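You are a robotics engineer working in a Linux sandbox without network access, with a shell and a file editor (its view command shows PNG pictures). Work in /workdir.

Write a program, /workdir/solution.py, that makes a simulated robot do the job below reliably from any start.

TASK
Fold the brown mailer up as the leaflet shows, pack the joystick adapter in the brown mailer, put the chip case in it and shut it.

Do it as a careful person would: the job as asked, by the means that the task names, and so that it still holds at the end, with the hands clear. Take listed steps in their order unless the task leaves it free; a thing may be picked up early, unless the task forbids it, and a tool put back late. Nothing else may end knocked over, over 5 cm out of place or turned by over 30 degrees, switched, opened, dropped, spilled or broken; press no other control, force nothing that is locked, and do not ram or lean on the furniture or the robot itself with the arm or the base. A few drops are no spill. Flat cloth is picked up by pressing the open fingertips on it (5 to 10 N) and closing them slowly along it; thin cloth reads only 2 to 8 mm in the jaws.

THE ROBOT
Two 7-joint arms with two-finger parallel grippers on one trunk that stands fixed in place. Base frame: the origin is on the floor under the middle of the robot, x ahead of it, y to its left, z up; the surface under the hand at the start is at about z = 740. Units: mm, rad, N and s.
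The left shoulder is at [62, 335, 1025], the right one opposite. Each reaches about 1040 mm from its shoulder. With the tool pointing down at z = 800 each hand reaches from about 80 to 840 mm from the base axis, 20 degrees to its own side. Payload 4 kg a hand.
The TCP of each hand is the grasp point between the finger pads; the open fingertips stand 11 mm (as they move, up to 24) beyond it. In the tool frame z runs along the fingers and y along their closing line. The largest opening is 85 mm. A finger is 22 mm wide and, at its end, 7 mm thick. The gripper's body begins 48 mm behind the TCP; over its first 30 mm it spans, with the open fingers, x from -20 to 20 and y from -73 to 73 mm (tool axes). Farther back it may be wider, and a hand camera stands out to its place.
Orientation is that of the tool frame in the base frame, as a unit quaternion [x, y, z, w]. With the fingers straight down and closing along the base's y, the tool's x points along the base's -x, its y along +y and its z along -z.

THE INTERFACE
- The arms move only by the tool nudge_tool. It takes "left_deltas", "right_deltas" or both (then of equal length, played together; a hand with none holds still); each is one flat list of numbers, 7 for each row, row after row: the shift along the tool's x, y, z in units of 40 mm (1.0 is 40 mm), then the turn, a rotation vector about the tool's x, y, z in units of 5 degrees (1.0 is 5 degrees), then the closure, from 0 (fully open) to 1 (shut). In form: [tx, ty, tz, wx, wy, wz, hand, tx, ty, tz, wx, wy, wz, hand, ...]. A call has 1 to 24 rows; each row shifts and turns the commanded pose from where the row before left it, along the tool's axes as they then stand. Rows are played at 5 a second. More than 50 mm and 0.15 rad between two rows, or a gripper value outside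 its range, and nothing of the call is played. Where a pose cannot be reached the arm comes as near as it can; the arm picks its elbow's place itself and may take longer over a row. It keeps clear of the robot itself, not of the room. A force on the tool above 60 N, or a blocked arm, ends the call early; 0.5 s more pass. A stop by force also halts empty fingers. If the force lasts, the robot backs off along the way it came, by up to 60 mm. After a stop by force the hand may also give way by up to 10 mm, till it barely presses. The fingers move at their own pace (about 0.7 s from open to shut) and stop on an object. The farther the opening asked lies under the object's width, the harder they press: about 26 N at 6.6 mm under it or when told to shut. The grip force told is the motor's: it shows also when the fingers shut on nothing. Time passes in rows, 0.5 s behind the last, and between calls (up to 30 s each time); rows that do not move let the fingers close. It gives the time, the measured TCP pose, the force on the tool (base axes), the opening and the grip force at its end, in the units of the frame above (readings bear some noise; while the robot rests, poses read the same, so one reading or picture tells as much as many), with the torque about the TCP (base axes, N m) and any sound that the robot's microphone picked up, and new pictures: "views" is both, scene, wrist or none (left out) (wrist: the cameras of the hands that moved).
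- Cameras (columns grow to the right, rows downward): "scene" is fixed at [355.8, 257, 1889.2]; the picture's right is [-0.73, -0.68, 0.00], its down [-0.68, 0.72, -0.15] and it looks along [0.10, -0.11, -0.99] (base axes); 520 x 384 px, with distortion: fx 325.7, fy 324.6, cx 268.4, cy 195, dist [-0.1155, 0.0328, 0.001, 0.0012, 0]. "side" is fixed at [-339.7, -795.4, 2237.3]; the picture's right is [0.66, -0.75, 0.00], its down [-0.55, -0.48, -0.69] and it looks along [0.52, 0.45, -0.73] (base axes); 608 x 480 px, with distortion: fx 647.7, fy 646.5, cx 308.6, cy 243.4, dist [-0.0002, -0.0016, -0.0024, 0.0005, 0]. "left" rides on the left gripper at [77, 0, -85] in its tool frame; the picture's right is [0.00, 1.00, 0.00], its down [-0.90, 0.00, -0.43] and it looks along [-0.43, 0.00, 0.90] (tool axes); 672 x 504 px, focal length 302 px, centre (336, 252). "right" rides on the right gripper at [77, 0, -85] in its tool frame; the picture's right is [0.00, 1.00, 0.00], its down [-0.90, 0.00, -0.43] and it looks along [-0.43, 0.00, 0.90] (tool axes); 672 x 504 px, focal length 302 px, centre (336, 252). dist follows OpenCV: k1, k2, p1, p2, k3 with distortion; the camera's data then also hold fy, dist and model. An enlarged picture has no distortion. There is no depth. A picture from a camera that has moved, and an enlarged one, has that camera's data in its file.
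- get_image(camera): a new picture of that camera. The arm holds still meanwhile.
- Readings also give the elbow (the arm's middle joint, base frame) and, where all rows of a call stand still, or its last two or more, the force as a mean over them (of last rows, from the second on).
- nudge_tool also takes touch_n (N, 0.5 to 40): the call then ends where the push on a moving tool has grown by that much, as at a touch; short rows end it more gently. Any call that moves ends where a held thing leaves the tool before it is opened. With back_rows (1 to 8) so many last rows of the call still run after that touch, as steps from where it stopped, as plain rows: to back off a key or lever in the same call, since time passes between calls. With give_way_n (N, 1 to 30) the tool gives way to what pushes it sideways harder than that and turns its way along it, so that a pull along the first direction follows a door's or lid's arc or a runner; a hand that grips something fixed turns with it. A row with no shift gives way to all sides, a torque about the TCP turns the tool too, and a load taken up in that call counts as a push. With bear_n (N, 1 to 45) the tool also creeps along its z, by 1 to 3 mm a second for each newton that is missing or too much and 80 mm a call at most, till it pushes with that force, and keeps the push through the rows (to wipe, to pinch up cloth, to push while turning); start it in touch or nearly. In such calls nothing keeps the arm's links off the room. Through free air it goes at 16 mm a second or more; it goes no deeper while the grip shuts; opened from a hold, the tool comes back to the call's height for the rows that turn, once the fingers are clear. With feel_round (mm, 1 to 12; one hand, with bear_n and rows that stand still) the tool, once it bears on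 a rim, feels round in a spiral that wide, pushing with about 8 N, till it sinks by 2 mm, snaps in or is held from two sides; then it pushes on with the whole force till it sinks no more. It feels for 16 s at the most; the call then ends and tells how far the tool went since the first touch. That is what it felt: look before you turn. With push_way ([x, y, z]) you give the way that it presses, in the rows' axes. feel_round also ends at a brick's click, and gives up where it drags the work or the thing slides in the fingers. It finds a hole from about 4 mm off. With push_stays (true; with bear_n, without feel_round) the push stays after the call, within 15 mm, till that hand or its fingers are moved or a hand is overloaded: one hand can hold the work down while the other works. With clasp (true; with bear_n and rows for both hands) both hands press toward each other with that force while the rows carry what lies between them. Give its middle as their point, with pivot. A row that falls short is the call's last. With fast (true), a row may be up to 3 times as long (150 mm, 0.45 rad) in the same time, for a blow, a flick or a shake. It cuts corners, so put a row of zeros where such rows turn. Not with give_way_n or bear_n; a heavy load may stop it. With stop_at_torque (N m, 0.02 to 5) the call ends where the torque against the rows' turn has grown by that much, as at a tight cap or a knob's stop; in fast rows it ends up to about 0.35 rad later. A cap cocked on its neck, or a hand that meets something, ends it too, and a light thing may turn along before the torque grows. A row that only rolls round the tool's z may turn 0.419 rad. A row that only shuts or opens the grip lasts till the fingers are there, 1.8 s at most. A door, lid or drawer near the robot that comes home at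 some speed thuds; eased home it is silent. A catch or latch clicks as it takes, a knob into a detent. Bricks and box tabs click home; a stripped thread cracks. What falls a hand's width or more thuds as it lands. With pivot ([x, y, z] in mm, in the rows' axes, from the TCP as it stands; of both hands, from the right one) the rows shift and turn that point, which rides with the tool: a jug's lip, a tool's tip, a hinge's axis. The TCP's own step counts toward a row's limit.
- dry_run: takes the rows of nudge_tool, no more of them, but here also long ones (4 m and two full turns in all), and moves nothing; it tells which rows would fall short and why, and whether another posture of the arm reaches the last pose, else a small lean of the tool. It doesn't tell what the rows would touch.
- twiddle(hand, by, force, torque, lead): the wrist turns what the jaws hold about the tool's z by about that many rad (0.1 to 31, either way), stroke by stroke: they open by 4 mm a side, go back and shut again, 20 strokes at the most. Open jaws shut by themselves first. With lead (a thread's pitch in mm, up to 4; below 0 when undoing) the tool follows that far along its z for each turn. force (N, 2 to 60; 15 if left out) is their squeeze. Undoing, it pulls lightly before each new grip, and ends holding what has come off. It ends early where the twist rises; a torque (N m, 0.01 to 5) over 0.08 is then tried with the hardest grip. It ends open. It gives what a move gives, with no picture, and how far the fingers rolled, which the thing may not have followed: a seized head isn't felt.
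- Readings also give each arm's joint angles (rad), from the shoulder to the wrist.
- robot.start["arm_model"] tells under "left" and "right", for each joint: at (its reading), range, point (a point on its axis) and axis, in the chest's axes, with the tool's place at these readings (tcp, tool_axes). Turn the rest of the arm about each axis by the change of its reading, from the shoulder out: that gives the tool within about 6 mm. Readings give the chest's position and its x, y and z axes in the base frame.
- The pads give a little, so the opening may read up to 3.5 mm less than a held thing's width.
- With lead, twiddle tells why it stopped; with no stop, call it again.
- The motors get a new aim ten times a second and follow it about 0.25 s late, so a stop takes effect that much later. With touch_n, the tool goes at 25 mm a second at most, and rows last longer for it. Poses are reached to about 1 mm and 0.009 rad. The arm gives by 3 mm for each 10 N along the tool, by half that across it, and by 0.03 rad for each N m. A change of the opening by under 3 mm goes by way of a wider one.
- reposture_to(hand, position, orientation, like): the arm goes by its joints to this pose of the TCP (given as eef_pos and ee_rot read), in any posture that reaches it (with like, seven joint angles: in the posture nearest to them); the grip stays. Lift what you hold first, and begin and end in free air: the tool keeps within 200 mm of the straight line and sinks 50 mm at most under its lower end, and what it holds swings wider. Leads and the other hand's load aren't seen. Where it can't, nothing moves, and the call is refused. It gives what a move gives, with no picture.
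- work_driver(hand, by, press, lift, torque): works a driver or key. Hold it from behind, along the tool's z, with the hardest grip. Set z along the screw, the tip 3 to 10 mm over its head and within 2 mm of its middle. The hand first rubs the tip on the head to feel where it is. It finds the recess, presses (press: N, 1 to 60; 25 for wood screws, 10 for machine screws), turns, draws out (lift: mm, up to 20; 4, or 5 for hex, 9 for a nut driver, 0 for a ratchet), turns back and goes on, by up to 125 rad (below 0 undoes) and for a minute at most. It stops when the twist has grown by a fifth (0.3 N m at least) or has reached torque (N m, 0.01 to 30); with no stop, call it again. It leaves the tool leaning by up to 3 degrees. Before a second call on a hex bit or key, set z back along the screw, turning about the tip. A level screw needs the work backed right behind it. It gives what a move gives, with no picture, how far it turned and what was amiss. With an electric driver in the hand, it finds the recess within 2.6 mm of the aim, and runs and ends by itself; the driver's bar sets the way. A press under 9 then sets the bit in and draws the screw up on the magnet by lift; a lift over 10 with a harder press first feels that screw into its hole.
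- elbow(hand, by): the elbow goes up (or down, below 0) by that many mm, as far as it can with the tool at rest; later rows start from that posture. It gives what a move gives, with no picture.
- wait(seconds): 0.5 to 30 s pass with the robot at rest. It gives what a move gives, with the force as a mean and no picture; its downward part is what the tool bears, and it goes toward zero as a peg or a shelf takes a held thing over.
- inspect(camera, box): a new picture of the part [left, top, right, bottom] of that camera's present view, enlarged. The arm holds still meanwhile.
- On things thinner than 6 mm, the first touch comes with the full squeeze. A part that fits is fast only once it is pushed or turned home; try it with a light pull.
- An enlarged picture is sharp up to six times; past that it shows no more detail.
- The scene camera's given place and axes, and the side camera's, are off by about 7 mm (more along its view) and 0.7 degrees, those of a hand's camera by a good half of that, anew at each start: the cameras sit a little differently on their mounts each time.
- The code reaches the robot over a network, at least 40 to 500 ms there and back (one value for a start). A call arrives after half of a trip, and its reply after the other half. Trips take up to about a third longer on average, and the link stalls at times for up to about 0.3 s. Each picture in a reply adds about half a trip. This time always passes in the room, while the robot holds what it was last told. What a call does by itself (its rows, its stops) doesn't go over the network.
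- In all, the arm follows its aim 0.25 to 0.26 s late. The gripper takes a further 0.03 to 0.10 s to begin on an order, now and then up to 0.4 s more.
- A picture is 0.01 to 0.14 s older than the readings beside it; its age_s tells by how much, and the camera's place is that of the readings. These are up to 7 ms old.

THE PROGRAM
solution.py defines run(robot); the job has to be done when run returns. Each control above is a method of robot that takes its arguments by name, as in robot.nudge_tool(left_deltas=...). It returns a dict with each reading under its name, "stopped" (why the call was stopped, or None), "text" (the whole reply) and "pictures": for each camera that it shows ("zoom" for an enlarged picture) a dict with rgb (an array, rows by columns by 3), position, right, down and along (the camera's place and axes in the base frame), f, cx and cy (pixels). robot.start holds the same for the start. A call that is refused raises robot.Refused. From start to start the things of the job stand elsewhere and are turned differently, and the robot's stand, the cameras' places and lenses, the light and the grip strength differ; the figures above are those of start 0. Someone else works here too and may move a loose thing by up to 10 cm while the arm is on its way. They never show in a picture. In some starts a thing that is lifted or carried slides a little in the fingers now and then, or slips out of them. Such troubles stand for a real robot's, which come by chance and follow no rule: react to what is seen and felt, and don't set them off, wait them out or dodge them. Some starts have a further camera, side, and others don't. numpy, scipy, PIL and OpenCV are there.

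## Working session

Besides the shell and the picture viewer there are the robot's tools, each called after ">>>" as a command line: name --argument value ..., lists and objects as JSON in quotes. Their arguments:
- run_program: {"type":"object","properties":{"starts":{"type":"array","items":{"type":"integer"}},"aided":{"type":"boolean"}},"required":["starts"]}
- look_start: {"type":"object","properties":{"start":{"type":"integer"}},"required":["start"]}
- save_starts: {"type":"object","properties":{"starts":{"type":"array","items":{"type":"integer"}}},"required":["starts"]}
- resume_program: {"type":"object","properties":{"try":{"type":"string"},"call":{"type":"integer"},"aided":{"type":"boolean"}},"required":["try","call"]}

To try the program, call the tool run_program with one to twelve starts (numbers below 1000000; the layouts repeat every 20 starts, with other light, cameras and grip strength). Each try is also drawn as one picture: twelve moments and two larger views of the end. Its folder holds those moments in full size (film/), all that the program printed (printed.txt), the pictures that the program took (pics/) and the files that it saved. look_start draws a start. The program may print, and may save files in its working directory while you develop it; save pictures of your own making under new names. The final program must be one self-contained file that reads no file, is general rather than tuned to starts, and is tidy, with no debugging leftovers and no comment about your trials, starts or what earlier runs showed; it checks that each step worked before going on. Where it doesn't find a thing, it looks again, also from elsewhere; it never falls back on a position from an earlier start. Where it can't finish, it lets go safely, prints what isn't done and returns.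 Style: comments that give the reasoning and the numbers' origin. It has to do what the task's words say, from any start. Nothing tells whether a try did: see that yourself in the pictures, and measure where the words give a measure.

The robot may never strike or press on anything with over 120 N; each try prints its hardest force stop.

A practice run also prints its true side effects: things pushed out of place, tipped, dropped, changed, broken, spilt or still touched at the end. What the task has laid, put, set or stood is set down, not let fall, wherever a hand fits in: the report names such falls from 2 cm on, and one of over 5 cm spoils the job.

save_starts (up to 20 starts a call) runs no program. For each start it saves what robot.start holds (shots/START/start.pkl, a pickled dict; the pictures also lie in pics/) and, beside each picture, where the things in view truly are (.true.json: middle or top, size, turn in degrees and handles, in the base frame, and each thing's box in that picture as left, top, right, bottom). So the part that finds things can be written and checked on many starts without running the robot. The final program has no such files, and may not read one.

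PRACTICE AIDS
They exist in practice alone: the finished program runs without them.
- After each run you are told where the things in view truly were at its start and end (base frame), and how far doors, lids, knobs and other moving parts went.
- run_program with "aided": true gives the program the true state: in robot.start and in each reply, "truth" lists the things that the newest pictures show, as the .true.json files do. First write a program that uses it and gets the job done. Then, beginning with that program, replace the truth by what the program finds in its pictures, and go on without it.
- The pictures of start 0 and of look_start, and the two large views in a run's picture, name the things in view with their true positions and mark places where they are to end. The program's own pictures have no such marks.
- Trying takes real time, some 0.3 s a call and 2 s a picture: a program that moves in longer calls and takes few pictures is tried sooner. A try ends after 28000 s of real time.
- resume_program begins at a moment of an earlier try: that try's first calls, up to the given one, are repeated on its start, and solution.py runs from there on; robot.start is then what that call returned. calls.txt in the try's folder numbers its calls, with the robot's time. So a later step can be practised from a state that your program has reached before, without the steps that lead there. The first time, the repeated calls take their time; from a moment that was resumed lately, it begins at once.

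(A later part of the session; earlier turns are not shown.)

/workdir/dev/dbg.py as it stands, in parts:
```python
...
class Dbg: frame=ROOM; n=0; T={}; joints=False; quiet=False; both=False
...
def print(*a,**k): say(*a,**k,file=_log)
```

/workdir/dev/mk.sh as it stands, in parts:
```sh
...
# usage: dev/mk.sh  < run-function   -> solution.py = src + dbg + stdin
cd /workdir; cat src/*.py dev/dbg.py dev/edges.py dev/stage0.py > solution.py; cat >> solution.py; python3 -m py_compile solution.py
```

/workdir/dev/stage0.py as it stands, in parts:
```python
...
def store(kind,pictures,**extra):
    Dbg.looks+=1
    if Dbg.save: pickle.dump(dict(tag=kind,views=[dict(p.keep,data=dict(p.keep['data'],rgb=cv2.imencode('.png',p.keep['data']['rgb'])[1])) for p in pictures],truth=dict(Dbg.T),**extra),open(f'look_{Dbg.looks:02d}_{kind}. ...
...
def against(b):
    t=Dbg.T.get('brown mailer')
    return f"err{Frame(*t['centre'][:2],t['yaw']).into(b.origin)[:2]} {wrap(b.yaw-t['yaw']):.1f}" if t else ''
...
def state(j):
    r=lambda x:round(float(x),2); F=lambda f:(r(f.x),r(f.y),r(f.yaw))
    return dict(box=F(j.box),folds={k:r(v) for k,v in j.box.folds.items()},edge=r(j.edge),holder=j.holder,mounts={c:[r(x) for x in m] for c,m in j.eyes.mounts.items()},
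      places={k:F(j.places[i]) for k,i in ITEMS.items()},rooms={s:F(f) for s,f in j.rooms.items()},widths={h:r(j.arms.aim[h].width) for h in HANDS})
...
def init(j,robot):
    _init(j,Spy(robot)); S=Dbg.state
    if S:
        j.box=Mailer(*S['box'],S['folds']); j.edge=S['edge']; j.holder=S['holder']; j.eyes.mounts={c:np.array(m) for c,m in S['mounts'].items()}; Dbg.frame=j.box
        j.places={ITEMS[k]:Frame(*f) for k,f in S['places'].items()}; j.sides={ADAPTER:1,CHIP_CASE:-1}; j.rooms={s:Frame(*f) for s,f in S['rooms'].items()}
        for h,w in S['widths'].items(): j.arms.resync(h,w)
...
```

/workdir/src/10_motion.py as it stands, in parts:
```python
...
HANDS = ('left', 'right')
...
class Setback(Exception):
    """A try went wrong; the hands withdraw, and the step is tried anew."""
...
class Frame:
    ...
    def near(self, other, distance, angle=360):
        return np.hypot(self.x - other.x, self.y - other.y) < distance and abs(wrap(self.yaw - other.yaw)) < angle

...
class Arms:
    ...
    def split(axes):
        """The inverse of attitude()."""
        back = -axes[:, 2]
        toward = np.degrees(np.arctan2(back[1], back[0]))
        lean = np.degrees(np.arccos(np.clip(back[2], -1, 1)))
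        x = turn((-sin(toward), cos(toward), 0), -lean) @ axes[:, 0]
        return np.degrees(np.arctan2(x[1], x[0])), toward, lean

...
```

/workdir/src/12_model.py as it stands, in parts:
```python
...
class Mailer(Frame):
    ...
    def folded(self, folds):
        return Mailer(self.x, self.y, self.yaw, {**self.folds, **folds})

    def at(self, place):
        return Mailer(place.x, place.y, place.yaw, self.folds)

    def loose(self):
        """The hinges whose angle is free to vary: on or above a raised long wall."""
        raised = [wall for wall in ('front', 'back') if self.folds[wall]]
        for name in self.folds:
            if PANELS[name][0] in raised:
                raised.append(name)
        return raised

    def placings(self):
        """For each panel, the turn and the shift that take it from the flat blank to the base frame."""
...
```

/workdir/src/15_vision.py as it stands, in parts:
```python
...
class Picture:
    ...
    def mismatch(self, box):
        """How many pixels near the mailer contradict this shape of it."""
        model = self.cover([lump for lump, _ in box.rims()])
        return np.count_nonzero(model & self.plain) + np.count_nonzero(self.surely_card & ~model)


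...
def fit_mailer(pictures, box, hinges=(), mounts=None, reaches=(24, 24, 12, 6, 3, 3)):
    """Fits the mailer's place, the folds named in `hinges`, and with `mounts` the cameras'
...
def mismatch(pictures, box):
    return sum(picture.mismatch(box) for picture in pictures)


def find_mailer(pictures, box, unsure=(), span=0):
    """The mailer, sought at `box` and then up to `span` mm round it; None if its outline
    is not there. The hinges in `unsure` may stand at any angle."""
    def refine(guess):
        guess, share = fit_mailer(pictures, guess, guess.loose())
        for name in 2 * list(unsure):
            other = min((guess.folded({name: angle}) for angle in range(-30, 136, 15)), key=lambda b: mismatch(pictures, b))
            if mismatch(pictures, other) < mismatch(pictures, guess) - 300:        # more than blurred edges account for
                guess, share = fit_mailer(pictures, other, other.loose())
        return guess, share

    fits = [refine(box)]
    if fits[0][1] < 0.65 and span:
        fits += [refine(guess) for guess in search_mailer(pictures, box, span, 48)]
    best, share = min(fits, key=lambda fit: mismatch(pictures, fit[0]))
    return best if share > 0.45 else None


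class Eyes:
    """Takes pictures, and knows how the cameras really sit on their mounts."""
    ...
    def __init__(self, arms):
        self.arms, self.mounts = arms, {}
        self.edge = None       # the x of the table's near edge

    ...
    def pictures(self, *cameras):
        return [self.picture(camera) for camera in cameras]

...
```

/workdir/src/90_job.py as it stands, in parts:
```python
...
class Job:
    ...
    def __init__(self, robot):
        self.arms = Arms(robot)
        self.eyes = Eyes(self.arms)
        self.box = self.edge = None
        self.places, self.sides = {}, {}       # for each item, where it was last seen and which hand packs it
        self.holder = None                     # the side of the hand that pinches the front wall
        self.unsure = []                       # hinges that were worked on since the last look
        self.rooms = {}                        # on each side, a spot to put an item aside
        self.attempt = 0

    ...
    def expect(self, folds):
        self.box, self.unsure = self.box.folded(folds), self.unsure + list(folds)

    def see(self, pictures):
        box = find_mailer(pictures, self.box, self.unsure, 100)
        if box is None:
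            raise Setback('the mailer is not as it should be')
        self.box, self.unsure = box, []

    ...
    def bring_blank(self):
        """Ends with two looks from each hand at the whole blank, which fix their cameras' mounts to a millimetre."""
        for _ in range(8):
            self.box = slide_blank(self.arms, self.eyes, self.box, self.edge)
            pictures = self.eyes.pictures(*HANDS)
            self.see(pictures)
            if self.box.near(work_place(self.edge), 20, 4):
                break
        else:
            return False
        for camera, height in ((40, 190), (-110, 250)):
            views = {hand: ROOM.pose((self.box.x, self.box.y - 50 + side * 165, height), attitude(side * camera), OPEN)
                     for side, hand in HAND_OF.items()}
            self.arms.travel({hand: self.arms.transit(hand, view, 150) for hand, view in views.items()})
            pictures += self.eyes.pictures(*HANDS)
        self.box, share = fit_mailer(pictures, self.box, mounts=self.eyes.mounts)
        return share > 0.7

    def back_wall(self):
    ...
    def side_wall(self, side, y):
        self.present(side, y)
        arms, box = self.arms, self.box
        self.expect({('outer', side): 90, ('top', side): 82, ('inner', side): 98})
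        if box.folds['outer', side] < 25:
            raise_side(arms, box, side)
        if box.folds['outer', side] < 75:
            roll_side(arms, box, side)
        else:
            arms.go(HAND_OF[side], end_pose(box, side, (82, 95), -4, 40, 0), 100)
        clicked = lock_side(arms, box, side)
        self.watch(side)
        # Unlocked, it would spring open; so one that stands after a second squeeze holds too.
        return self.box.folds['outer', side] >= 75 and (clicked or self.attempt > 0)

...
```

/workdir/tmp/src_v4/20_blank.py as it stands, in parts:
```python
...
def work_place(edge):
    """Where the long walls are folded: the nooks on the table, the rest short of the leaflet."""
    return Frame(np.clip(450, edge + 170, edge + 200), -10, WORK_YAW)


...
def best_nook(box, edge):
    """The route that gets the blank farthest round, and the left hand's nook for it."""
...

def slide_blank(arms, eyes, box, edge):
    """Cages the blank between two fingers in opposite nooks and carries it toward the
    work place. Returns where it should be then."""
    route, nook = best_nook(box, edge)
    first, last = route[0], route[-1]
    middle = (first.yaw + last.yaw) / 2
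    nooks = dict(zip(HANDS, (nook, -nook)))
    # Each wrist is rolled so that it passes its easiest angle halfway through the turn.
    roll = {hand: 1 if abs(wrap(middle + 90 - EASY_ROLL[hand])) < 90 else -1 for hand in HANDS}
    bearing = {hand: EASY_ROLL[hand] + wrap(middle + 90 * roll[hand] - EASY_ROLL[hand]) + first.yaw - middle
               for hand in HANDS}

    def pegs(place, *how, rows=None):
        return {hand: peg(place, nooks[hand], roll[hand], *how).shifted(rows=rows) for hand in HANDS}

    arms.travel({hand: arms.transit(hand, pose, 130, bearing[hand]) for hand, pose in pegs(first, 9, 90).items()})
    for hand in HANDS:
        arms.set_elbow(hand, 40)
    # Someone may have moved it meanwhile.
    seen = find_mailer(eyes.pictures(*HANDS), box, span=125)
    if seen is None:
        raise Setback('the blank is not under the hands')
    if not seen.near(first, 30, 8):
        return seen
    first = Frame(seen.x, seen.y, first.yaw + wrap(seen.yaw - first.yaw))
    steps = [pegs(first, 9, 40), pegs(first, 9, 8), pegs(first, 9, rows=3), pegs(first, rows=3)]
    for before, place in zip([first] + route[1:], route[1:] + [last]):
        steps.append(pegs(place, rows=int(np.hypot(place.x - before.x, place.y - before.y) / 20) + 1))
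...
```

View /workdir/tmp/m.png

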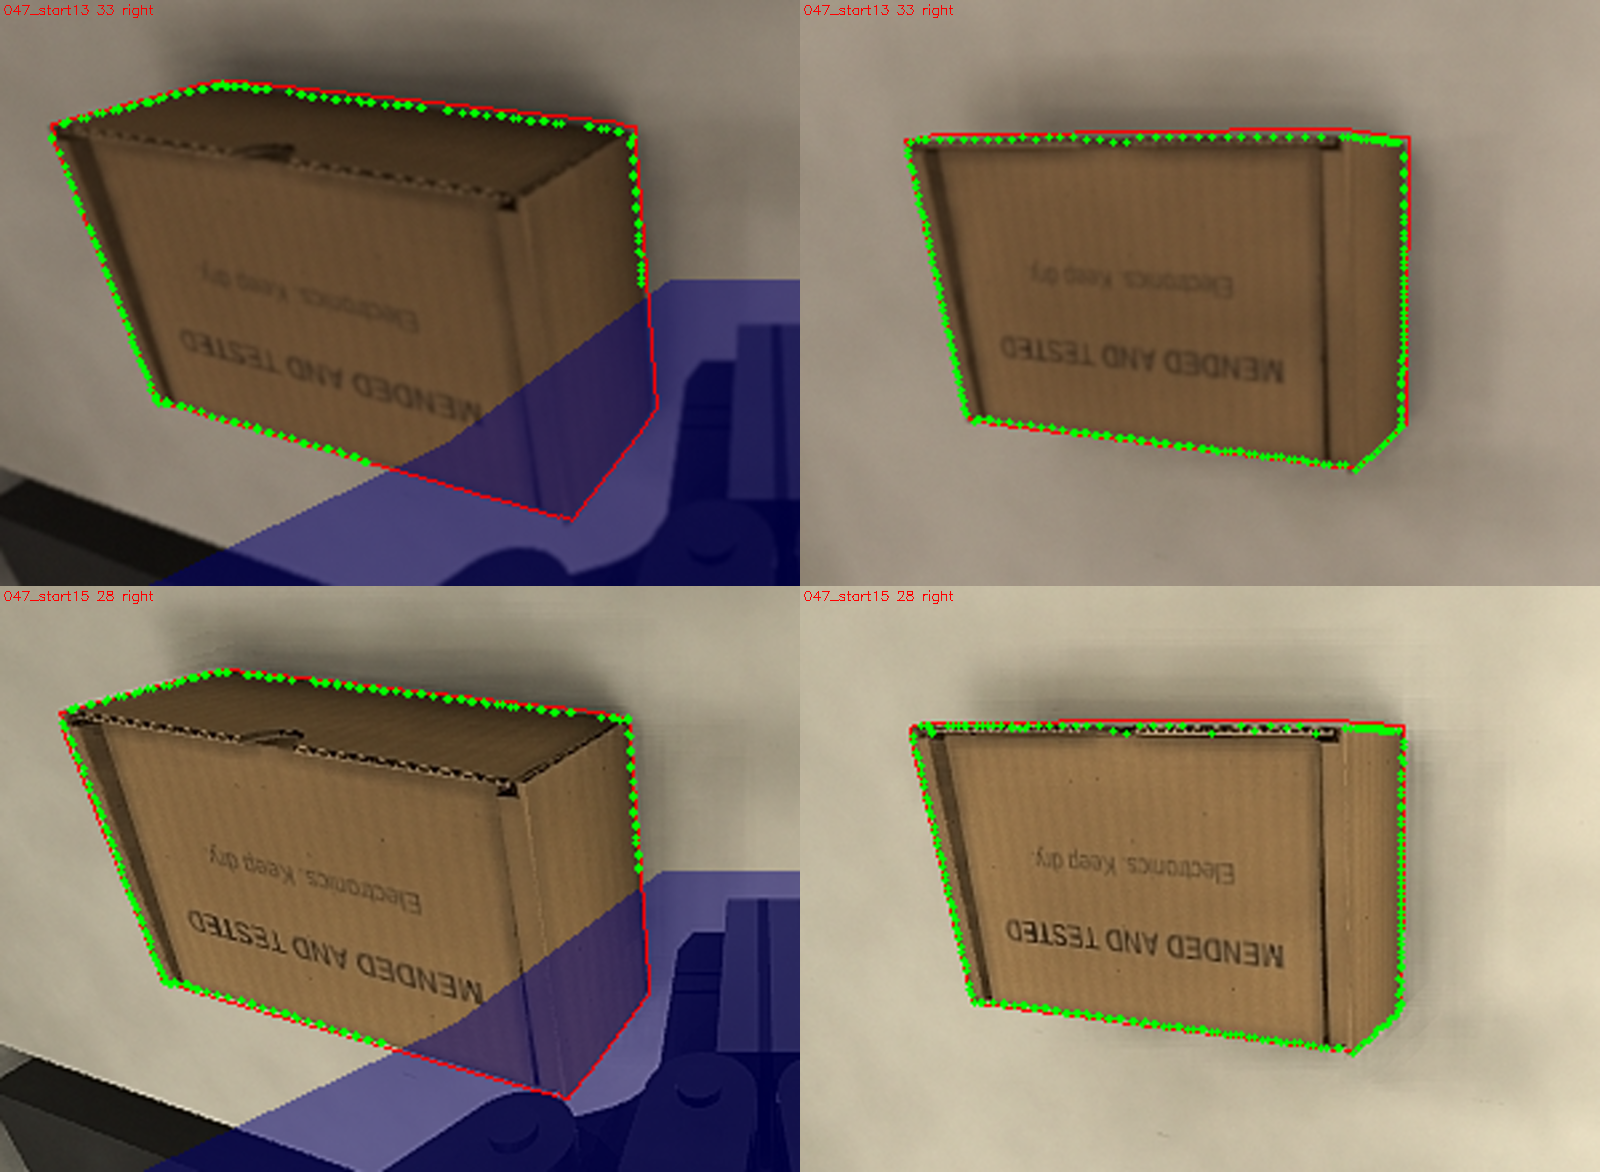

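```bash
cd /workdir; python3 - <<'EOF'
p='src/12_model.py'; s=open(p).read()
s=s.replace('''        """The hinges whose angle is free to vary: on or above a raised long wall."""''','''        """The hinges whose angle is free to vary: on or above a raised long wall, and not caught in a side wall."""''')
s=s.replace('''                raised.append(name)
        return raised
''','''                raised.append(name)
        caught = [('ear', side, end) for side in (1, -1) for end in (1, -1) if self.folds['outer', side] > 75]
        return [name for name in raised if name not in caught + ['front'] * bool(caught)]
''')
open(p,'w').write(s)

p='src/15_vision.py'; s=open(p).read()
a=s.index("    def refine(guess):"); b=s.index("    fits = [refine(box)]")
s=s[:a]+'''    def refine(guess):
        fit, share = fit_mailer(pictures, guess, guess.loose())
        for name in 2 * list(unsure):
            angle = min(range(-30, 136, 15), key=lambda a: mismatch(pictures, fit.folded({name: a})))
            if mismatch(pictures, fit.folded({name: angle})) < mismatch(pictures, fit) - 300:      # more than blurred edges account for
                guess = guess.at(fit).folded({name: angle})
                fit, share = fit_mailer(pictures, guess, guess.loose())
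        return fit, share

'''+s[b:]
s=s.replace("if fits[0][1] < 0.65 and span:","if fits[0][1] < 0.7 and span:").replace("return best if share > 0.45 else None","return best if share > 0.55 else None")
open(p,'w').write(s)

p='src/20_blank.py'; s=open(p).read()
s=s.replace("seen = find_mailer(eyes.pictures(*HANDS), box, span=125)","seen = eyes.find_blank(eyes.pictures(*HANDS), box)")
s=s.replace("def slide_blank(arms, eyes, box, edge):","def slide_blank(arms, eyes, box):").replace("    route, nook = best_nook(box, edge)\n    first","    route, nook = best_nook(box, eyes.edge)\n    first")
open(p,'w').write(s)

p='src/90_job.py'; s=open(p).read()
s=s.replace("self.box = self.edge = None","self.box = None").replace("self.edge","self.eyes.edge")
s=s.replace("slide_blank(self.arms, self.eyes, self.box, self.eyes.edge)","slide_blank(self.arms, self.eyes, self.box)")
s=s.replace("""            pictures = self.eyes.pictures(*HANDS)
            self.see(pictures)
""","""            pictures = self.eyes.pictures(*HANDS)
            self.box = self.eyes.find_blank(pictures, self.box) or self.box
""")
s=s.replace("""        self.box, share = fit_mailer(pictures, self.box, mounts=self.eyes.mounts)
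        return share > 0.7
""","""        seen = self.eyes.find_blank(pictures, self.box)
        if seen is None:
            raise Setback('the blank is not at the work place')
        self.box = seen
        return seen.near(work_place(self.eyes.edge), 25, 5)
""")
s=s.replace("""        self.expect({('outer', side): 90, ('top', side): 82, ('inner', side): 98})
""","""        self.expect({('outer', side): 90, ('top', side): 82, ('inner', side): 98})
        self.box = self.box.folded({'front': 90, ('ear', side, 1): 90, ('ear', side, -1): 90})
""")
open(p,'w').write(s)
p='dev/dbg.py'; s=open(p).read()
s=s.replace("edge=r(j.edge)","edge=r(j.eyes.edge)").replace("j.edge=S['edge']","j.eyes.edge=S['edge']")
s+='''_find_blank=Eyes.find_blank
def find_blank(e,pictures,near=None):
    b=_find_blank(e,pictures,near); store('blank',pictures,near=near and (near.x,near.y,near.yaw))
    if b: Dbg.frame=b
    print(f'@{Dbg.looks} blank',b and f'{b.x:.0f},{b.y:.0f},{b.yaw:.1f} s{b.share:.2f} {against(b)}'); Dbg.T={k:v for k,v in Dbg.T.items() if 'mailer' not in k}
    return b
Eyes.find_blank=find_blank
'''
open(p,'w').write(s)
EOF
grep -n "eyes.edge" src/90_job.py; cat dev/smoke.py | head -60
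```

```text
51:            if holds_item(self.arms, hand) and self.eyes.edge:
65:            self.eyes.edge = self.eyes.edge or find_edge(pictures)
67:                self.places[item] = self.places.get(item) or self.eyes.edge and find_item(pictures, item, self.eyes.edge)
70:                self.rooms = {side: find_room(pictures, side, self.eyes.edge) for side in HAND_OF}
124:            place = find_item(pictures, item, self.eyes.edge) or find_item(pictures[:1], item.on_its_side(), self.eyes.edge, 7)
127:        self.places[item] = place or find_item(seen, item, self.eyes.edge, 30)
141:        arms, goal = self.arms, end_place(self.eyes.edge, y)
146:            clear = end_place(self.eyes.edge, side * max(side * self.box.y, side * y))
198:            if self.box.near(work_place(self.eyes.edge), 20, 4):
211:        return seen.near(work_place(self.eyes.edge), 25, 5)
# kinematic fake robot: catches crashes and over-long rows; eyes see what is expected
import sys,os,pickle,json,glob,numpy as np
from scipy.spatial.transform import Rotation as R
os.makedirs('/workdir/tmp/smoke',exist_ok=True); os.chdir('/workdir/tmp/smoke')
def one(n):
  S=pickle.load(open(f'/workdir/shots/{n}/start.pkl','rb'))
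  G={}; exec(compile(open('/workdir/solution.py').read(),'solution.py','exec'),G)
  def frames():
    f=sys._getframe(); o={}
    while f: o.setdefault(f.f_code.co_name,f); f=f.f_back
    return o
  class Fake:
    Refused=KeyError
    def __init__(s): s.start=dict(S); s.r={k:v for k,v in S.items() if k not in('pictures','arm_model')}; s.r['stopped']=None; s.calls=s.pics=0; s.far=(0,'')
    def nudge_tool(s,**kw):
        s.calls+=1; L=[len(kw[k]) for k in kw if k.endswith('deltas')]; assert len(set(L))==1 and 7<=L[0]<=168,L
        F=frames()
        for h in('left','right'):
            if h+'_deltas' not in kw: continue
            p=np.array(s.r[h+'_eef_pos'],float); A=R.from_quat(s.r[h+'_ee_rot'])
            for row in np.reshape(kw[h+'_deltas'],(-1,7)):
                assert np.linalg.norm(row[:3])*40<=50 and np.radians(np.linalg.norm(row[3:6])*5)<=0.15 and 0<=row[6]<=1,row
                p=p+A.apply(row[:3]*40); A=A*R.from_rotvec(np.radians(row[3:6]*5)); w=85*(1-row[6])
                q=list(s.r[h+'_joint angles']); q[6]+=np.radians(row[5]*5)*(-1 if h=='right' else 1); s.r[h+'_joint angles']=q
                if s.calls>2:
                    y=(p+A.apply([(x,y,z) for x,Y,z in((97,18,-81),(97,18,-115),(76,46,-135),(-53,22,-82),(13,w/2+33,-25),(-13,w/2+33,-25),(13,70,-75),(-13,70,-75),(0,w/2+14,20),(50,50,-310),(-50,50,-310)) for y in(Y,-Y)]))[:,1].max()
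                    s.far=max(s.far,(round(y),[k for k in F if k not in('frames','nudge_tool','f','move','travel','go')][0]))
            if w<1: w=40 if {'grasp','put_aside','lay_in'}&set(F) else 3 if {'take_wall','carry','raise_side','crease_tuck'}&set(F) else w
            s.r[h+'_eef_pos']=p.tolist(); s.r[h+'_ee_rot']=A.as_quat().tolist(); s.r[h+'_width']=w
            s.r[h+'_ft_force']=[0,0,0]
            if 'bear_n' in kw: s.r[h+'_ft_force']=(-A.apply(kw['push_way'])*kw['bear_n']).tolist()
        s.r['time_s']+=L[0]/35+0.8; s.r['heard']='click, click'; s.r['left_elbow']=[250,250,1350]
        return dict(s.r)
    def wait(s,seconds): s.r['time_s']+=seconds; return dict(s.r)
    def reposture_to(s,**kw): return dict(s.r)
    def get_image(s,camera): s.pics+=1; return dict(pictures={camera:S['pictures'][camera]},text='',stopped=None)
  if 'Dbg' in G: G['Dbg'].save=False
  fit,fi=G['fit_mailer'],G['find_item']
  G['fit_mailer']=lambda p,b,*a,**k: fit(p,b,*a,**k) if 'survey' in frames() else (b,1)
  G['find_mailer']=lambda p,b,*a,**k: b.folded({'back':78}) if 'ears' in frames() else b
  def find_item(p,item,*a):
    F=frames()
    if 'survey' in F: return fi(p,item,*a)
    j=F['seek_item'].f_locals['self']
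    return j.places[item] if 'pick_up' in F else j.rooms[j.sides[item]]
  G['find_item']=find_item
  f=Fake(); G['run'](f); print(n,'ok',f.calls,'calls',f.pics,'pics',round(f.r['time_s']),'s; farthest left',f.far)
for n in sys.argv[1:]: one(int(n))
```

```bash
cd /workdir; for s in 0 11 13 15 4; do echo "## $s"; grep -E "^#" runs/047_start$s/log.txt | python3 -c "
import sys,re,numpy as np
for l in sys.stdin:
    m=re.match(r'#(\d+) (\S+) (\d+)s (\w) \[(.*?)\] (?:d\[(.*?)\] e(\d+))? F\[(.*?)\] w(\S+)(.*)ey(-?\d+)(.*)',l)
    if not m: continue
    d=np.linalg.norm(np.array((m[6] or '0').split(),float)); F=np.linalg.norm(np.array(m[8].split(),float))
    if F>36 or (d>6 and F<4) or 'J' in m[10] or (m[4]=='l' and int(m[11])>345) or int(m[7] or 0)>4: print(l.strip()[:140])
" | head -14; done
```

```text
## 0
#2 ~survey 3s l [453.3 262.7 293.9] d[-0.2  2.7  0.9] e0 F[-0.4  0.2 -0.4] w85.0 J7=-3.04 ey236
#24 slide_blank 65s l [239.9 -89.2 170.5] d[-3.1  0.2 -2.4] e0 F[ 0.5 -0.1 -1. ] w85.0 J4=0.27 ey167
#62 kink_flap 138s r [  5.  270.4  32.5] d[ 0.7 -6.3 -1.4] e1 F[-0.1 -0.3  0. ] w40.0 ey-214
#93 kink_flap 224s l [  -9.6 -105.6   34.7] d[2.4 7.1 0.8] e1 F[-0.5 -0.3 -0.3] w39.7 ey125
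#113 ~watch 280s l [  82.1 -127.5  253.5] d[-2.2  4.7  3.5] e0 F[-0.3 -0.6 -0.2] w85.0 ey223
#117 ~fold_ear 288s l [171.2  68.3  63.8] d[ 0.3 -2.6 -2.2] e0 F[ 0.3 -0.8  0.2] w0.0 ey374
#191 ~raise_side 462s l [221.4  -1.5  50.9] d[ 3.1 -1.5  0.9] e0 F[ 0.4 -1.2 -0.4] w50.3 ey394
#208 ~watch 504s l [188.7 -74.  134.6] d[-1.3 -4.   4.6] e0 F[-0.7 -0.6  0.1] w0.0 ey151
#227 set_down 554s l [29.7  2.4 12.5] d[0.1 0.4 9.1] e0 F[ 0.2 -1.2  0.7] w42.0 ey-20  in row 9 (left hand): the force on the tool changed b
#240 set_down 584s r [-28.9   1.4  10.3] d[ 0.8 -0.6  6.8] e0 F[-0.8 -0.3  0.2] w38.0 ey-175  in row 12 (right hand): the force on the tool 
#267 crease_tuck 637s l [177.7  48.8 187.3] d[ 2.7  1.7 -0.4] e0 F[ 0.1 -0.3  0.5] w30.0 ey350
#390 shut_lid 920s l [97.9 -1.  92.5] d[ 0.9 -1.   9.9] e1 F[-0.   0.4 -0.2] w49.8 ey136
## 11
#1 ~survey 2s l [481.1 330.  330.9] d[ 0.6 -0.6  0.3] e0 F[ 0.2  0.5 -0.1] w85.0 J7=-3.00 ey294
#2 ~survey 3s l [481.2 258.8 328.9] d[ 0.7 -1.2 -1.7] e0 F[ 0.7  0.7 -0.8] w85.0 J7=-3.06 ey242
#9 set_down 29s r [ 474.  -365.1    7.5] d[ 1.5 -0.1  7.1] e0 F[ 1.9 -1.3  1.2] w37.8 ey-370  in row 9 (right hand): the force on the tool c
#26 slide_blank 62s l [117.7 120.9 173.6] d[ 2.2 -1.4  0.7] e0 F[ 0.7 -0.6  0.1] w85.0 J4=0.18 ey187
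#78 ~fold_front_ 164s r [  3.8 -11.2  29.9] d[-1.2 -6.2 -0.1] e0 F[0. 0. 1.] w0.0 ey-25
#85 kink_flap 177s l [  -9.5 -105.1   35. ] d[2.5 7.6 1. ] e1 F[-0.2  1.  -0.2] w40.4 ey120
#108 ~fold_ear 231s l [168.9  66.9  64.6] d[-1.8 -3.1 -1.7] e0 F[-0.2  0.3  0.2] w0.1 ey364
#182 ~raise_side 384s l [217.5  -2.5  50.4] d[-0.9 -2.5  0.4] e0 F[-0.1  1.6  0.5] w50.1 ey389
#202 ~watch 424s l [190.8 -68.1 124.3] d[ 0.8  1.9 -5.7] e0 F[-0.2 -0.4 -0.4] w0.0 ey145
#219 set_down 468s l [30.6  1.2 10.9] d[ 0.9 -0.8  7.5] e0 F[-0.   0.1  0.8] w42.0 ey-20  in row 14 (left hand): the force on the tool chang
#238 set_down 500s r [-29.9   1.9  11.1] d[-0.3 -0.1  7.6] e0 F[-0.1 -0.3  0.1] w37.9 ey-165  in row 11 (right hand): the force on the tool 
#277 ~crease_wing 566s l [170.6 106.3 110.5] d[ 1.8  0.8 -1.8] e0 F[ 0.4 -0.6 -0.9] w0.0 ey352
## 13
#9 put_aside 22s r [ 338.  -365.5   19.7] d[-2.  -0.5  2.3] e1 F[ 0.3  0.  -1.2] w37.9 J4=2.38 ey-356
#10 set_down 25s r [ 340.3 -364.8    7. ] d[0.3 0.2 6.6] e0 F[0.1 0.  0.7] w37.9 J4=2.38 ey-365  in row 9 (right hand): the force on the too
#110 fold_front_ 206s l [-13.5 -82.1  42.4] d[-1.5 -2.8 -2.3] e1 F[-0.5 -5.2 -2. ] w40.7 ey350
#114 fold_front_ 226s l [-12.4 -87.2  95.8] d[-0.4 -0.2 -0.9] e0 F[ 0.6 -0.2 -0.1] w25.5 ey346
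#133 ~fold_ear 256s l [171.7  70.3  65.6] d[ 1.5 -0.6 -0.2] e0 F[-1.  -0.   0.1] w0.0 ey354
#135 ~fold_ear 259s l [165.9 106.   43. ] d[ 0.9  0.1 -1. ] e0 F[ 0.3 -0.3  1.1] w0.0 J4=2.39 ey267
#161 ~fold_ear 308s r [-165.2  106.9   44.6] d[-0.2  1.   0.6] e0 F[-0.1  0.3  0. ] w0.0 J4=2.34 ey-534
#172 ~right_back_ 337s r [-175.7  134.6  128.3] d[-0.7 -0.4  0.3] e0 F[-0.2  0.7 -0.3] w0.0 J4=2.38 ey-429
#241 set_down 476s l [29.3  2.6 12.4] d[-0.3  0.6  8.9] e0 F[ 0.6 -0.2  0.7] w42.2 ey-19  in row 11 (left hand): the force on the tool chang
#249 ~pick_up 488s r [-234.4  114.7   58.3] d[1.1 1.  0. ] e0 F[-0.1  0.3  0.9] w70.8 J4=2.37 ey-324
#251 grasp 492s r [-233.9  114.1    7.7] d[-0.9 -0.9  2.2] e0 F[0.1 0.1 0.1] w38.0 J4=2.39 ey-334
#252 grasp 493s r [-233.4  115.2   28.5] d[-0.4  0.3  1. ] e0 F[ 1.4  0.4 -0.2] w38.0 J4=2.39 ey-325
#254 set_down 500s r [-29.2   1.6  11.9] d[ 0.4 -0.4  8.5] e0 F[-0.3 -0.5  0.7] w38.0 ey-151  in row 10 (right hand): the force on the tool 
#281 crease_tuck 544s l [175.2  45.8 188. ] d[0.2 0.3 0.3] e0 F[ 0.6 -0.5 -0.5] w29.8 ey348
## 15
#1 ~survey 2s l [501.6 260.  247.8] d[-0.7 -0.   0.2] e0 F[ 1.1 -0.3  0.3] w85.0 J7=-2.96 ey209
#6 put_aside 21s r [ 340.1 -366.    17.9] d[ 0.1 -1.   0.4] e0 F[-0.1  0.2  0. ] w37.7 J4=2.39 ey-306
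#7 set_down 24s r [ 340.3 -364.3    6.9] d[0.3 0.7 6.4] e0 F[0.4 0.7 0.2] w37.7 J4=2.40 ey-311  in row 8 (right hand): the force on the tool
#82 fold_front_ 187s l [-12.4 -82.8  43.6] d[-0.4 -3.5 -1.1] e1 F[-1.1 -5.  -0.8] w41.0 ey348
#106 ~fold_ear 246s l [171.7  70.6  64.5] d[ 1.7 -0.2 -1.4] e0 F[ 0.1 -0.2  0.1] w0.0 ey350
#108 ~fold_ear 250s l [165.2 105.6  44.9] d[ 0.2 -0.3  0.9] e0 F[ 0.9  0.  -0.7] w0.0 J4=2.40 ey267
#133 ~fold_ear 303s r [-166.   105.6   41.5] d[-1.  -0.3 -2.5] e0 F[-0.5  1.2 -0.4] w0.0 J4=2.34 ey-543
#144 ~right_back_ 332s r [-174.3  135.9  127.8] d[ 0.7  0.9 -0.2] e1 F[-2.2  1.   0. ] w0.4 J4=2.41 ey-448
#185 ~raise_side 418s l [217.4  -0.1  50.1] d[-1.  -0.1  0.1] e0 F[ 0.4 -0.7  0.2] w49.9 ey400
#224 set_down 507s l [29.2  2.1 12.8] d[-0.4  0.1  9.4] e0 F[0.8 0.5 1.2] w41.9 ey-26  in row 11 (left hand): the force on the tool changed 
#232 ~pick_up 521s r [-232.9  110.6   59. ] d[-0.9 -0.1  0.7] e1 F[-0.1 -0.4 -0.2] w70.1 J4=2.36 ey-321
#234 grasp 525s r [-233.5  108.9    6.5] d[ 1.  -0.5  1. ] e0 F[ 0.1 -0.   0.2] w38.1 J4=2.39 ey-341
#235 grasp 527s r [-233.6  109.6   29.3] d[0.8 0.1 1.8] e0 F[0.3 0.3 0.2] w38.1 J4=2.37 ey-327
#237 set_down 534s r [-29.    2.4  10.8] d[0.6 0.4 7.4] e0 F[0.2 0.2 1. ] w38.1 ey-165  in row 11 (right hand): the force on the tool change
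## 4
#7 set_down 24s r [ 370.6 -364.8    7.9] d[0.6 0.2 7.5] e0 F[ 0.3 -0.4 -0.1] w37.8 ey-367  in row 7 (right hand): the force on the tool chan
#93 ~fold_ear 219s l [170.9  70.1  66.6] d[ 0.8 -0.8  0.3] e0 F[ 0.3  0.2 -0.3] w0.0 J1=-2.91 ey257
#94 ~fold_ear 220s l [164.6 106.7  42.9] d[-0.4  0.8 -1.1] e0 F[0.2 0.  0.4] w0.0 J1=-2.92 ey246
#164 ~raise_side 370s l [218.8   0.5  43.2] d[0.5 0.5 0.6] e0 F[ 0.1  0.5 -0.7] w49.9 J1=-3.02 J3=-2.91 ey274
#197 set_down 442s l [29.7  2.1 11.5] d[0.1 0.1 8.1] e0 F[-0.1 -0.3 -0.1] w42.0 ey-38  in row 11 (left hand): the force on the tool changed 
#210 set_down 467s r [-28.6   2.4  11.1] d[1.  0.4 7.6] e0 F[-0.2  0.3  0.4] w38.0 ey-265  in row 12 (right hand): the force on the tool cha
#230 ~crease_tuck 500s l [178.8  36.4 187.8] d[ 0.2  0.8 -1. ] e0 F[0.2 0.1 1.3] w60.3 J1=-2.91 ey237
#231 ~crease_tuck 501s l [174.6  59.6 197.5] d[-0.4 -0.1 -0.2] e0 F[-0.5 -0.5  0.4] w60.3 J1=-2.99 J6=1.97 ey257
#233 crease_tuck 504s l [ 63.9  58.8 198.3] d[-0.1 -0.9  0.5] e1 F[0.3 0.2 0.6] w2.7 J6=1.91 ey170
#234 crease_tuck 508s l [ 64.6  38.2 165. ] d[0.6 0.6 1. ] e1 F[ 1.5 -1.4  1. ] w3.4 J6=1.86 ey182
#235 crease_tuck 512s l [172.8  41.3 187.6] d[-2.2 -0.3 -0. ] e1 F[-0.2 -0.   0.9] w29.8 J1=-2.94 J6=2.05 ey237
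#236 ~watch 513s l [176.4  25.4 179.5] d[ 1.1 -0.   0.2] e0 F[-0.   0.2  0.7] w0.0 J1=-2.88 J6=1.94 ey219
```

```bash
cd /workdir && ls && wc -l src/*.py
```

```text
__pycache__
dev
pics
runs
shots
solution.py
src
start0
tmp
  325 src/10_motion.py
   94 src/12_model.py
  324 src/15_vision.py
  218 src/20_blank.py
  165 src/35_sides.py
  113 src/50_items.py
  106 src/60_lid.py
  316 src/90_job.py
 1661 total
```

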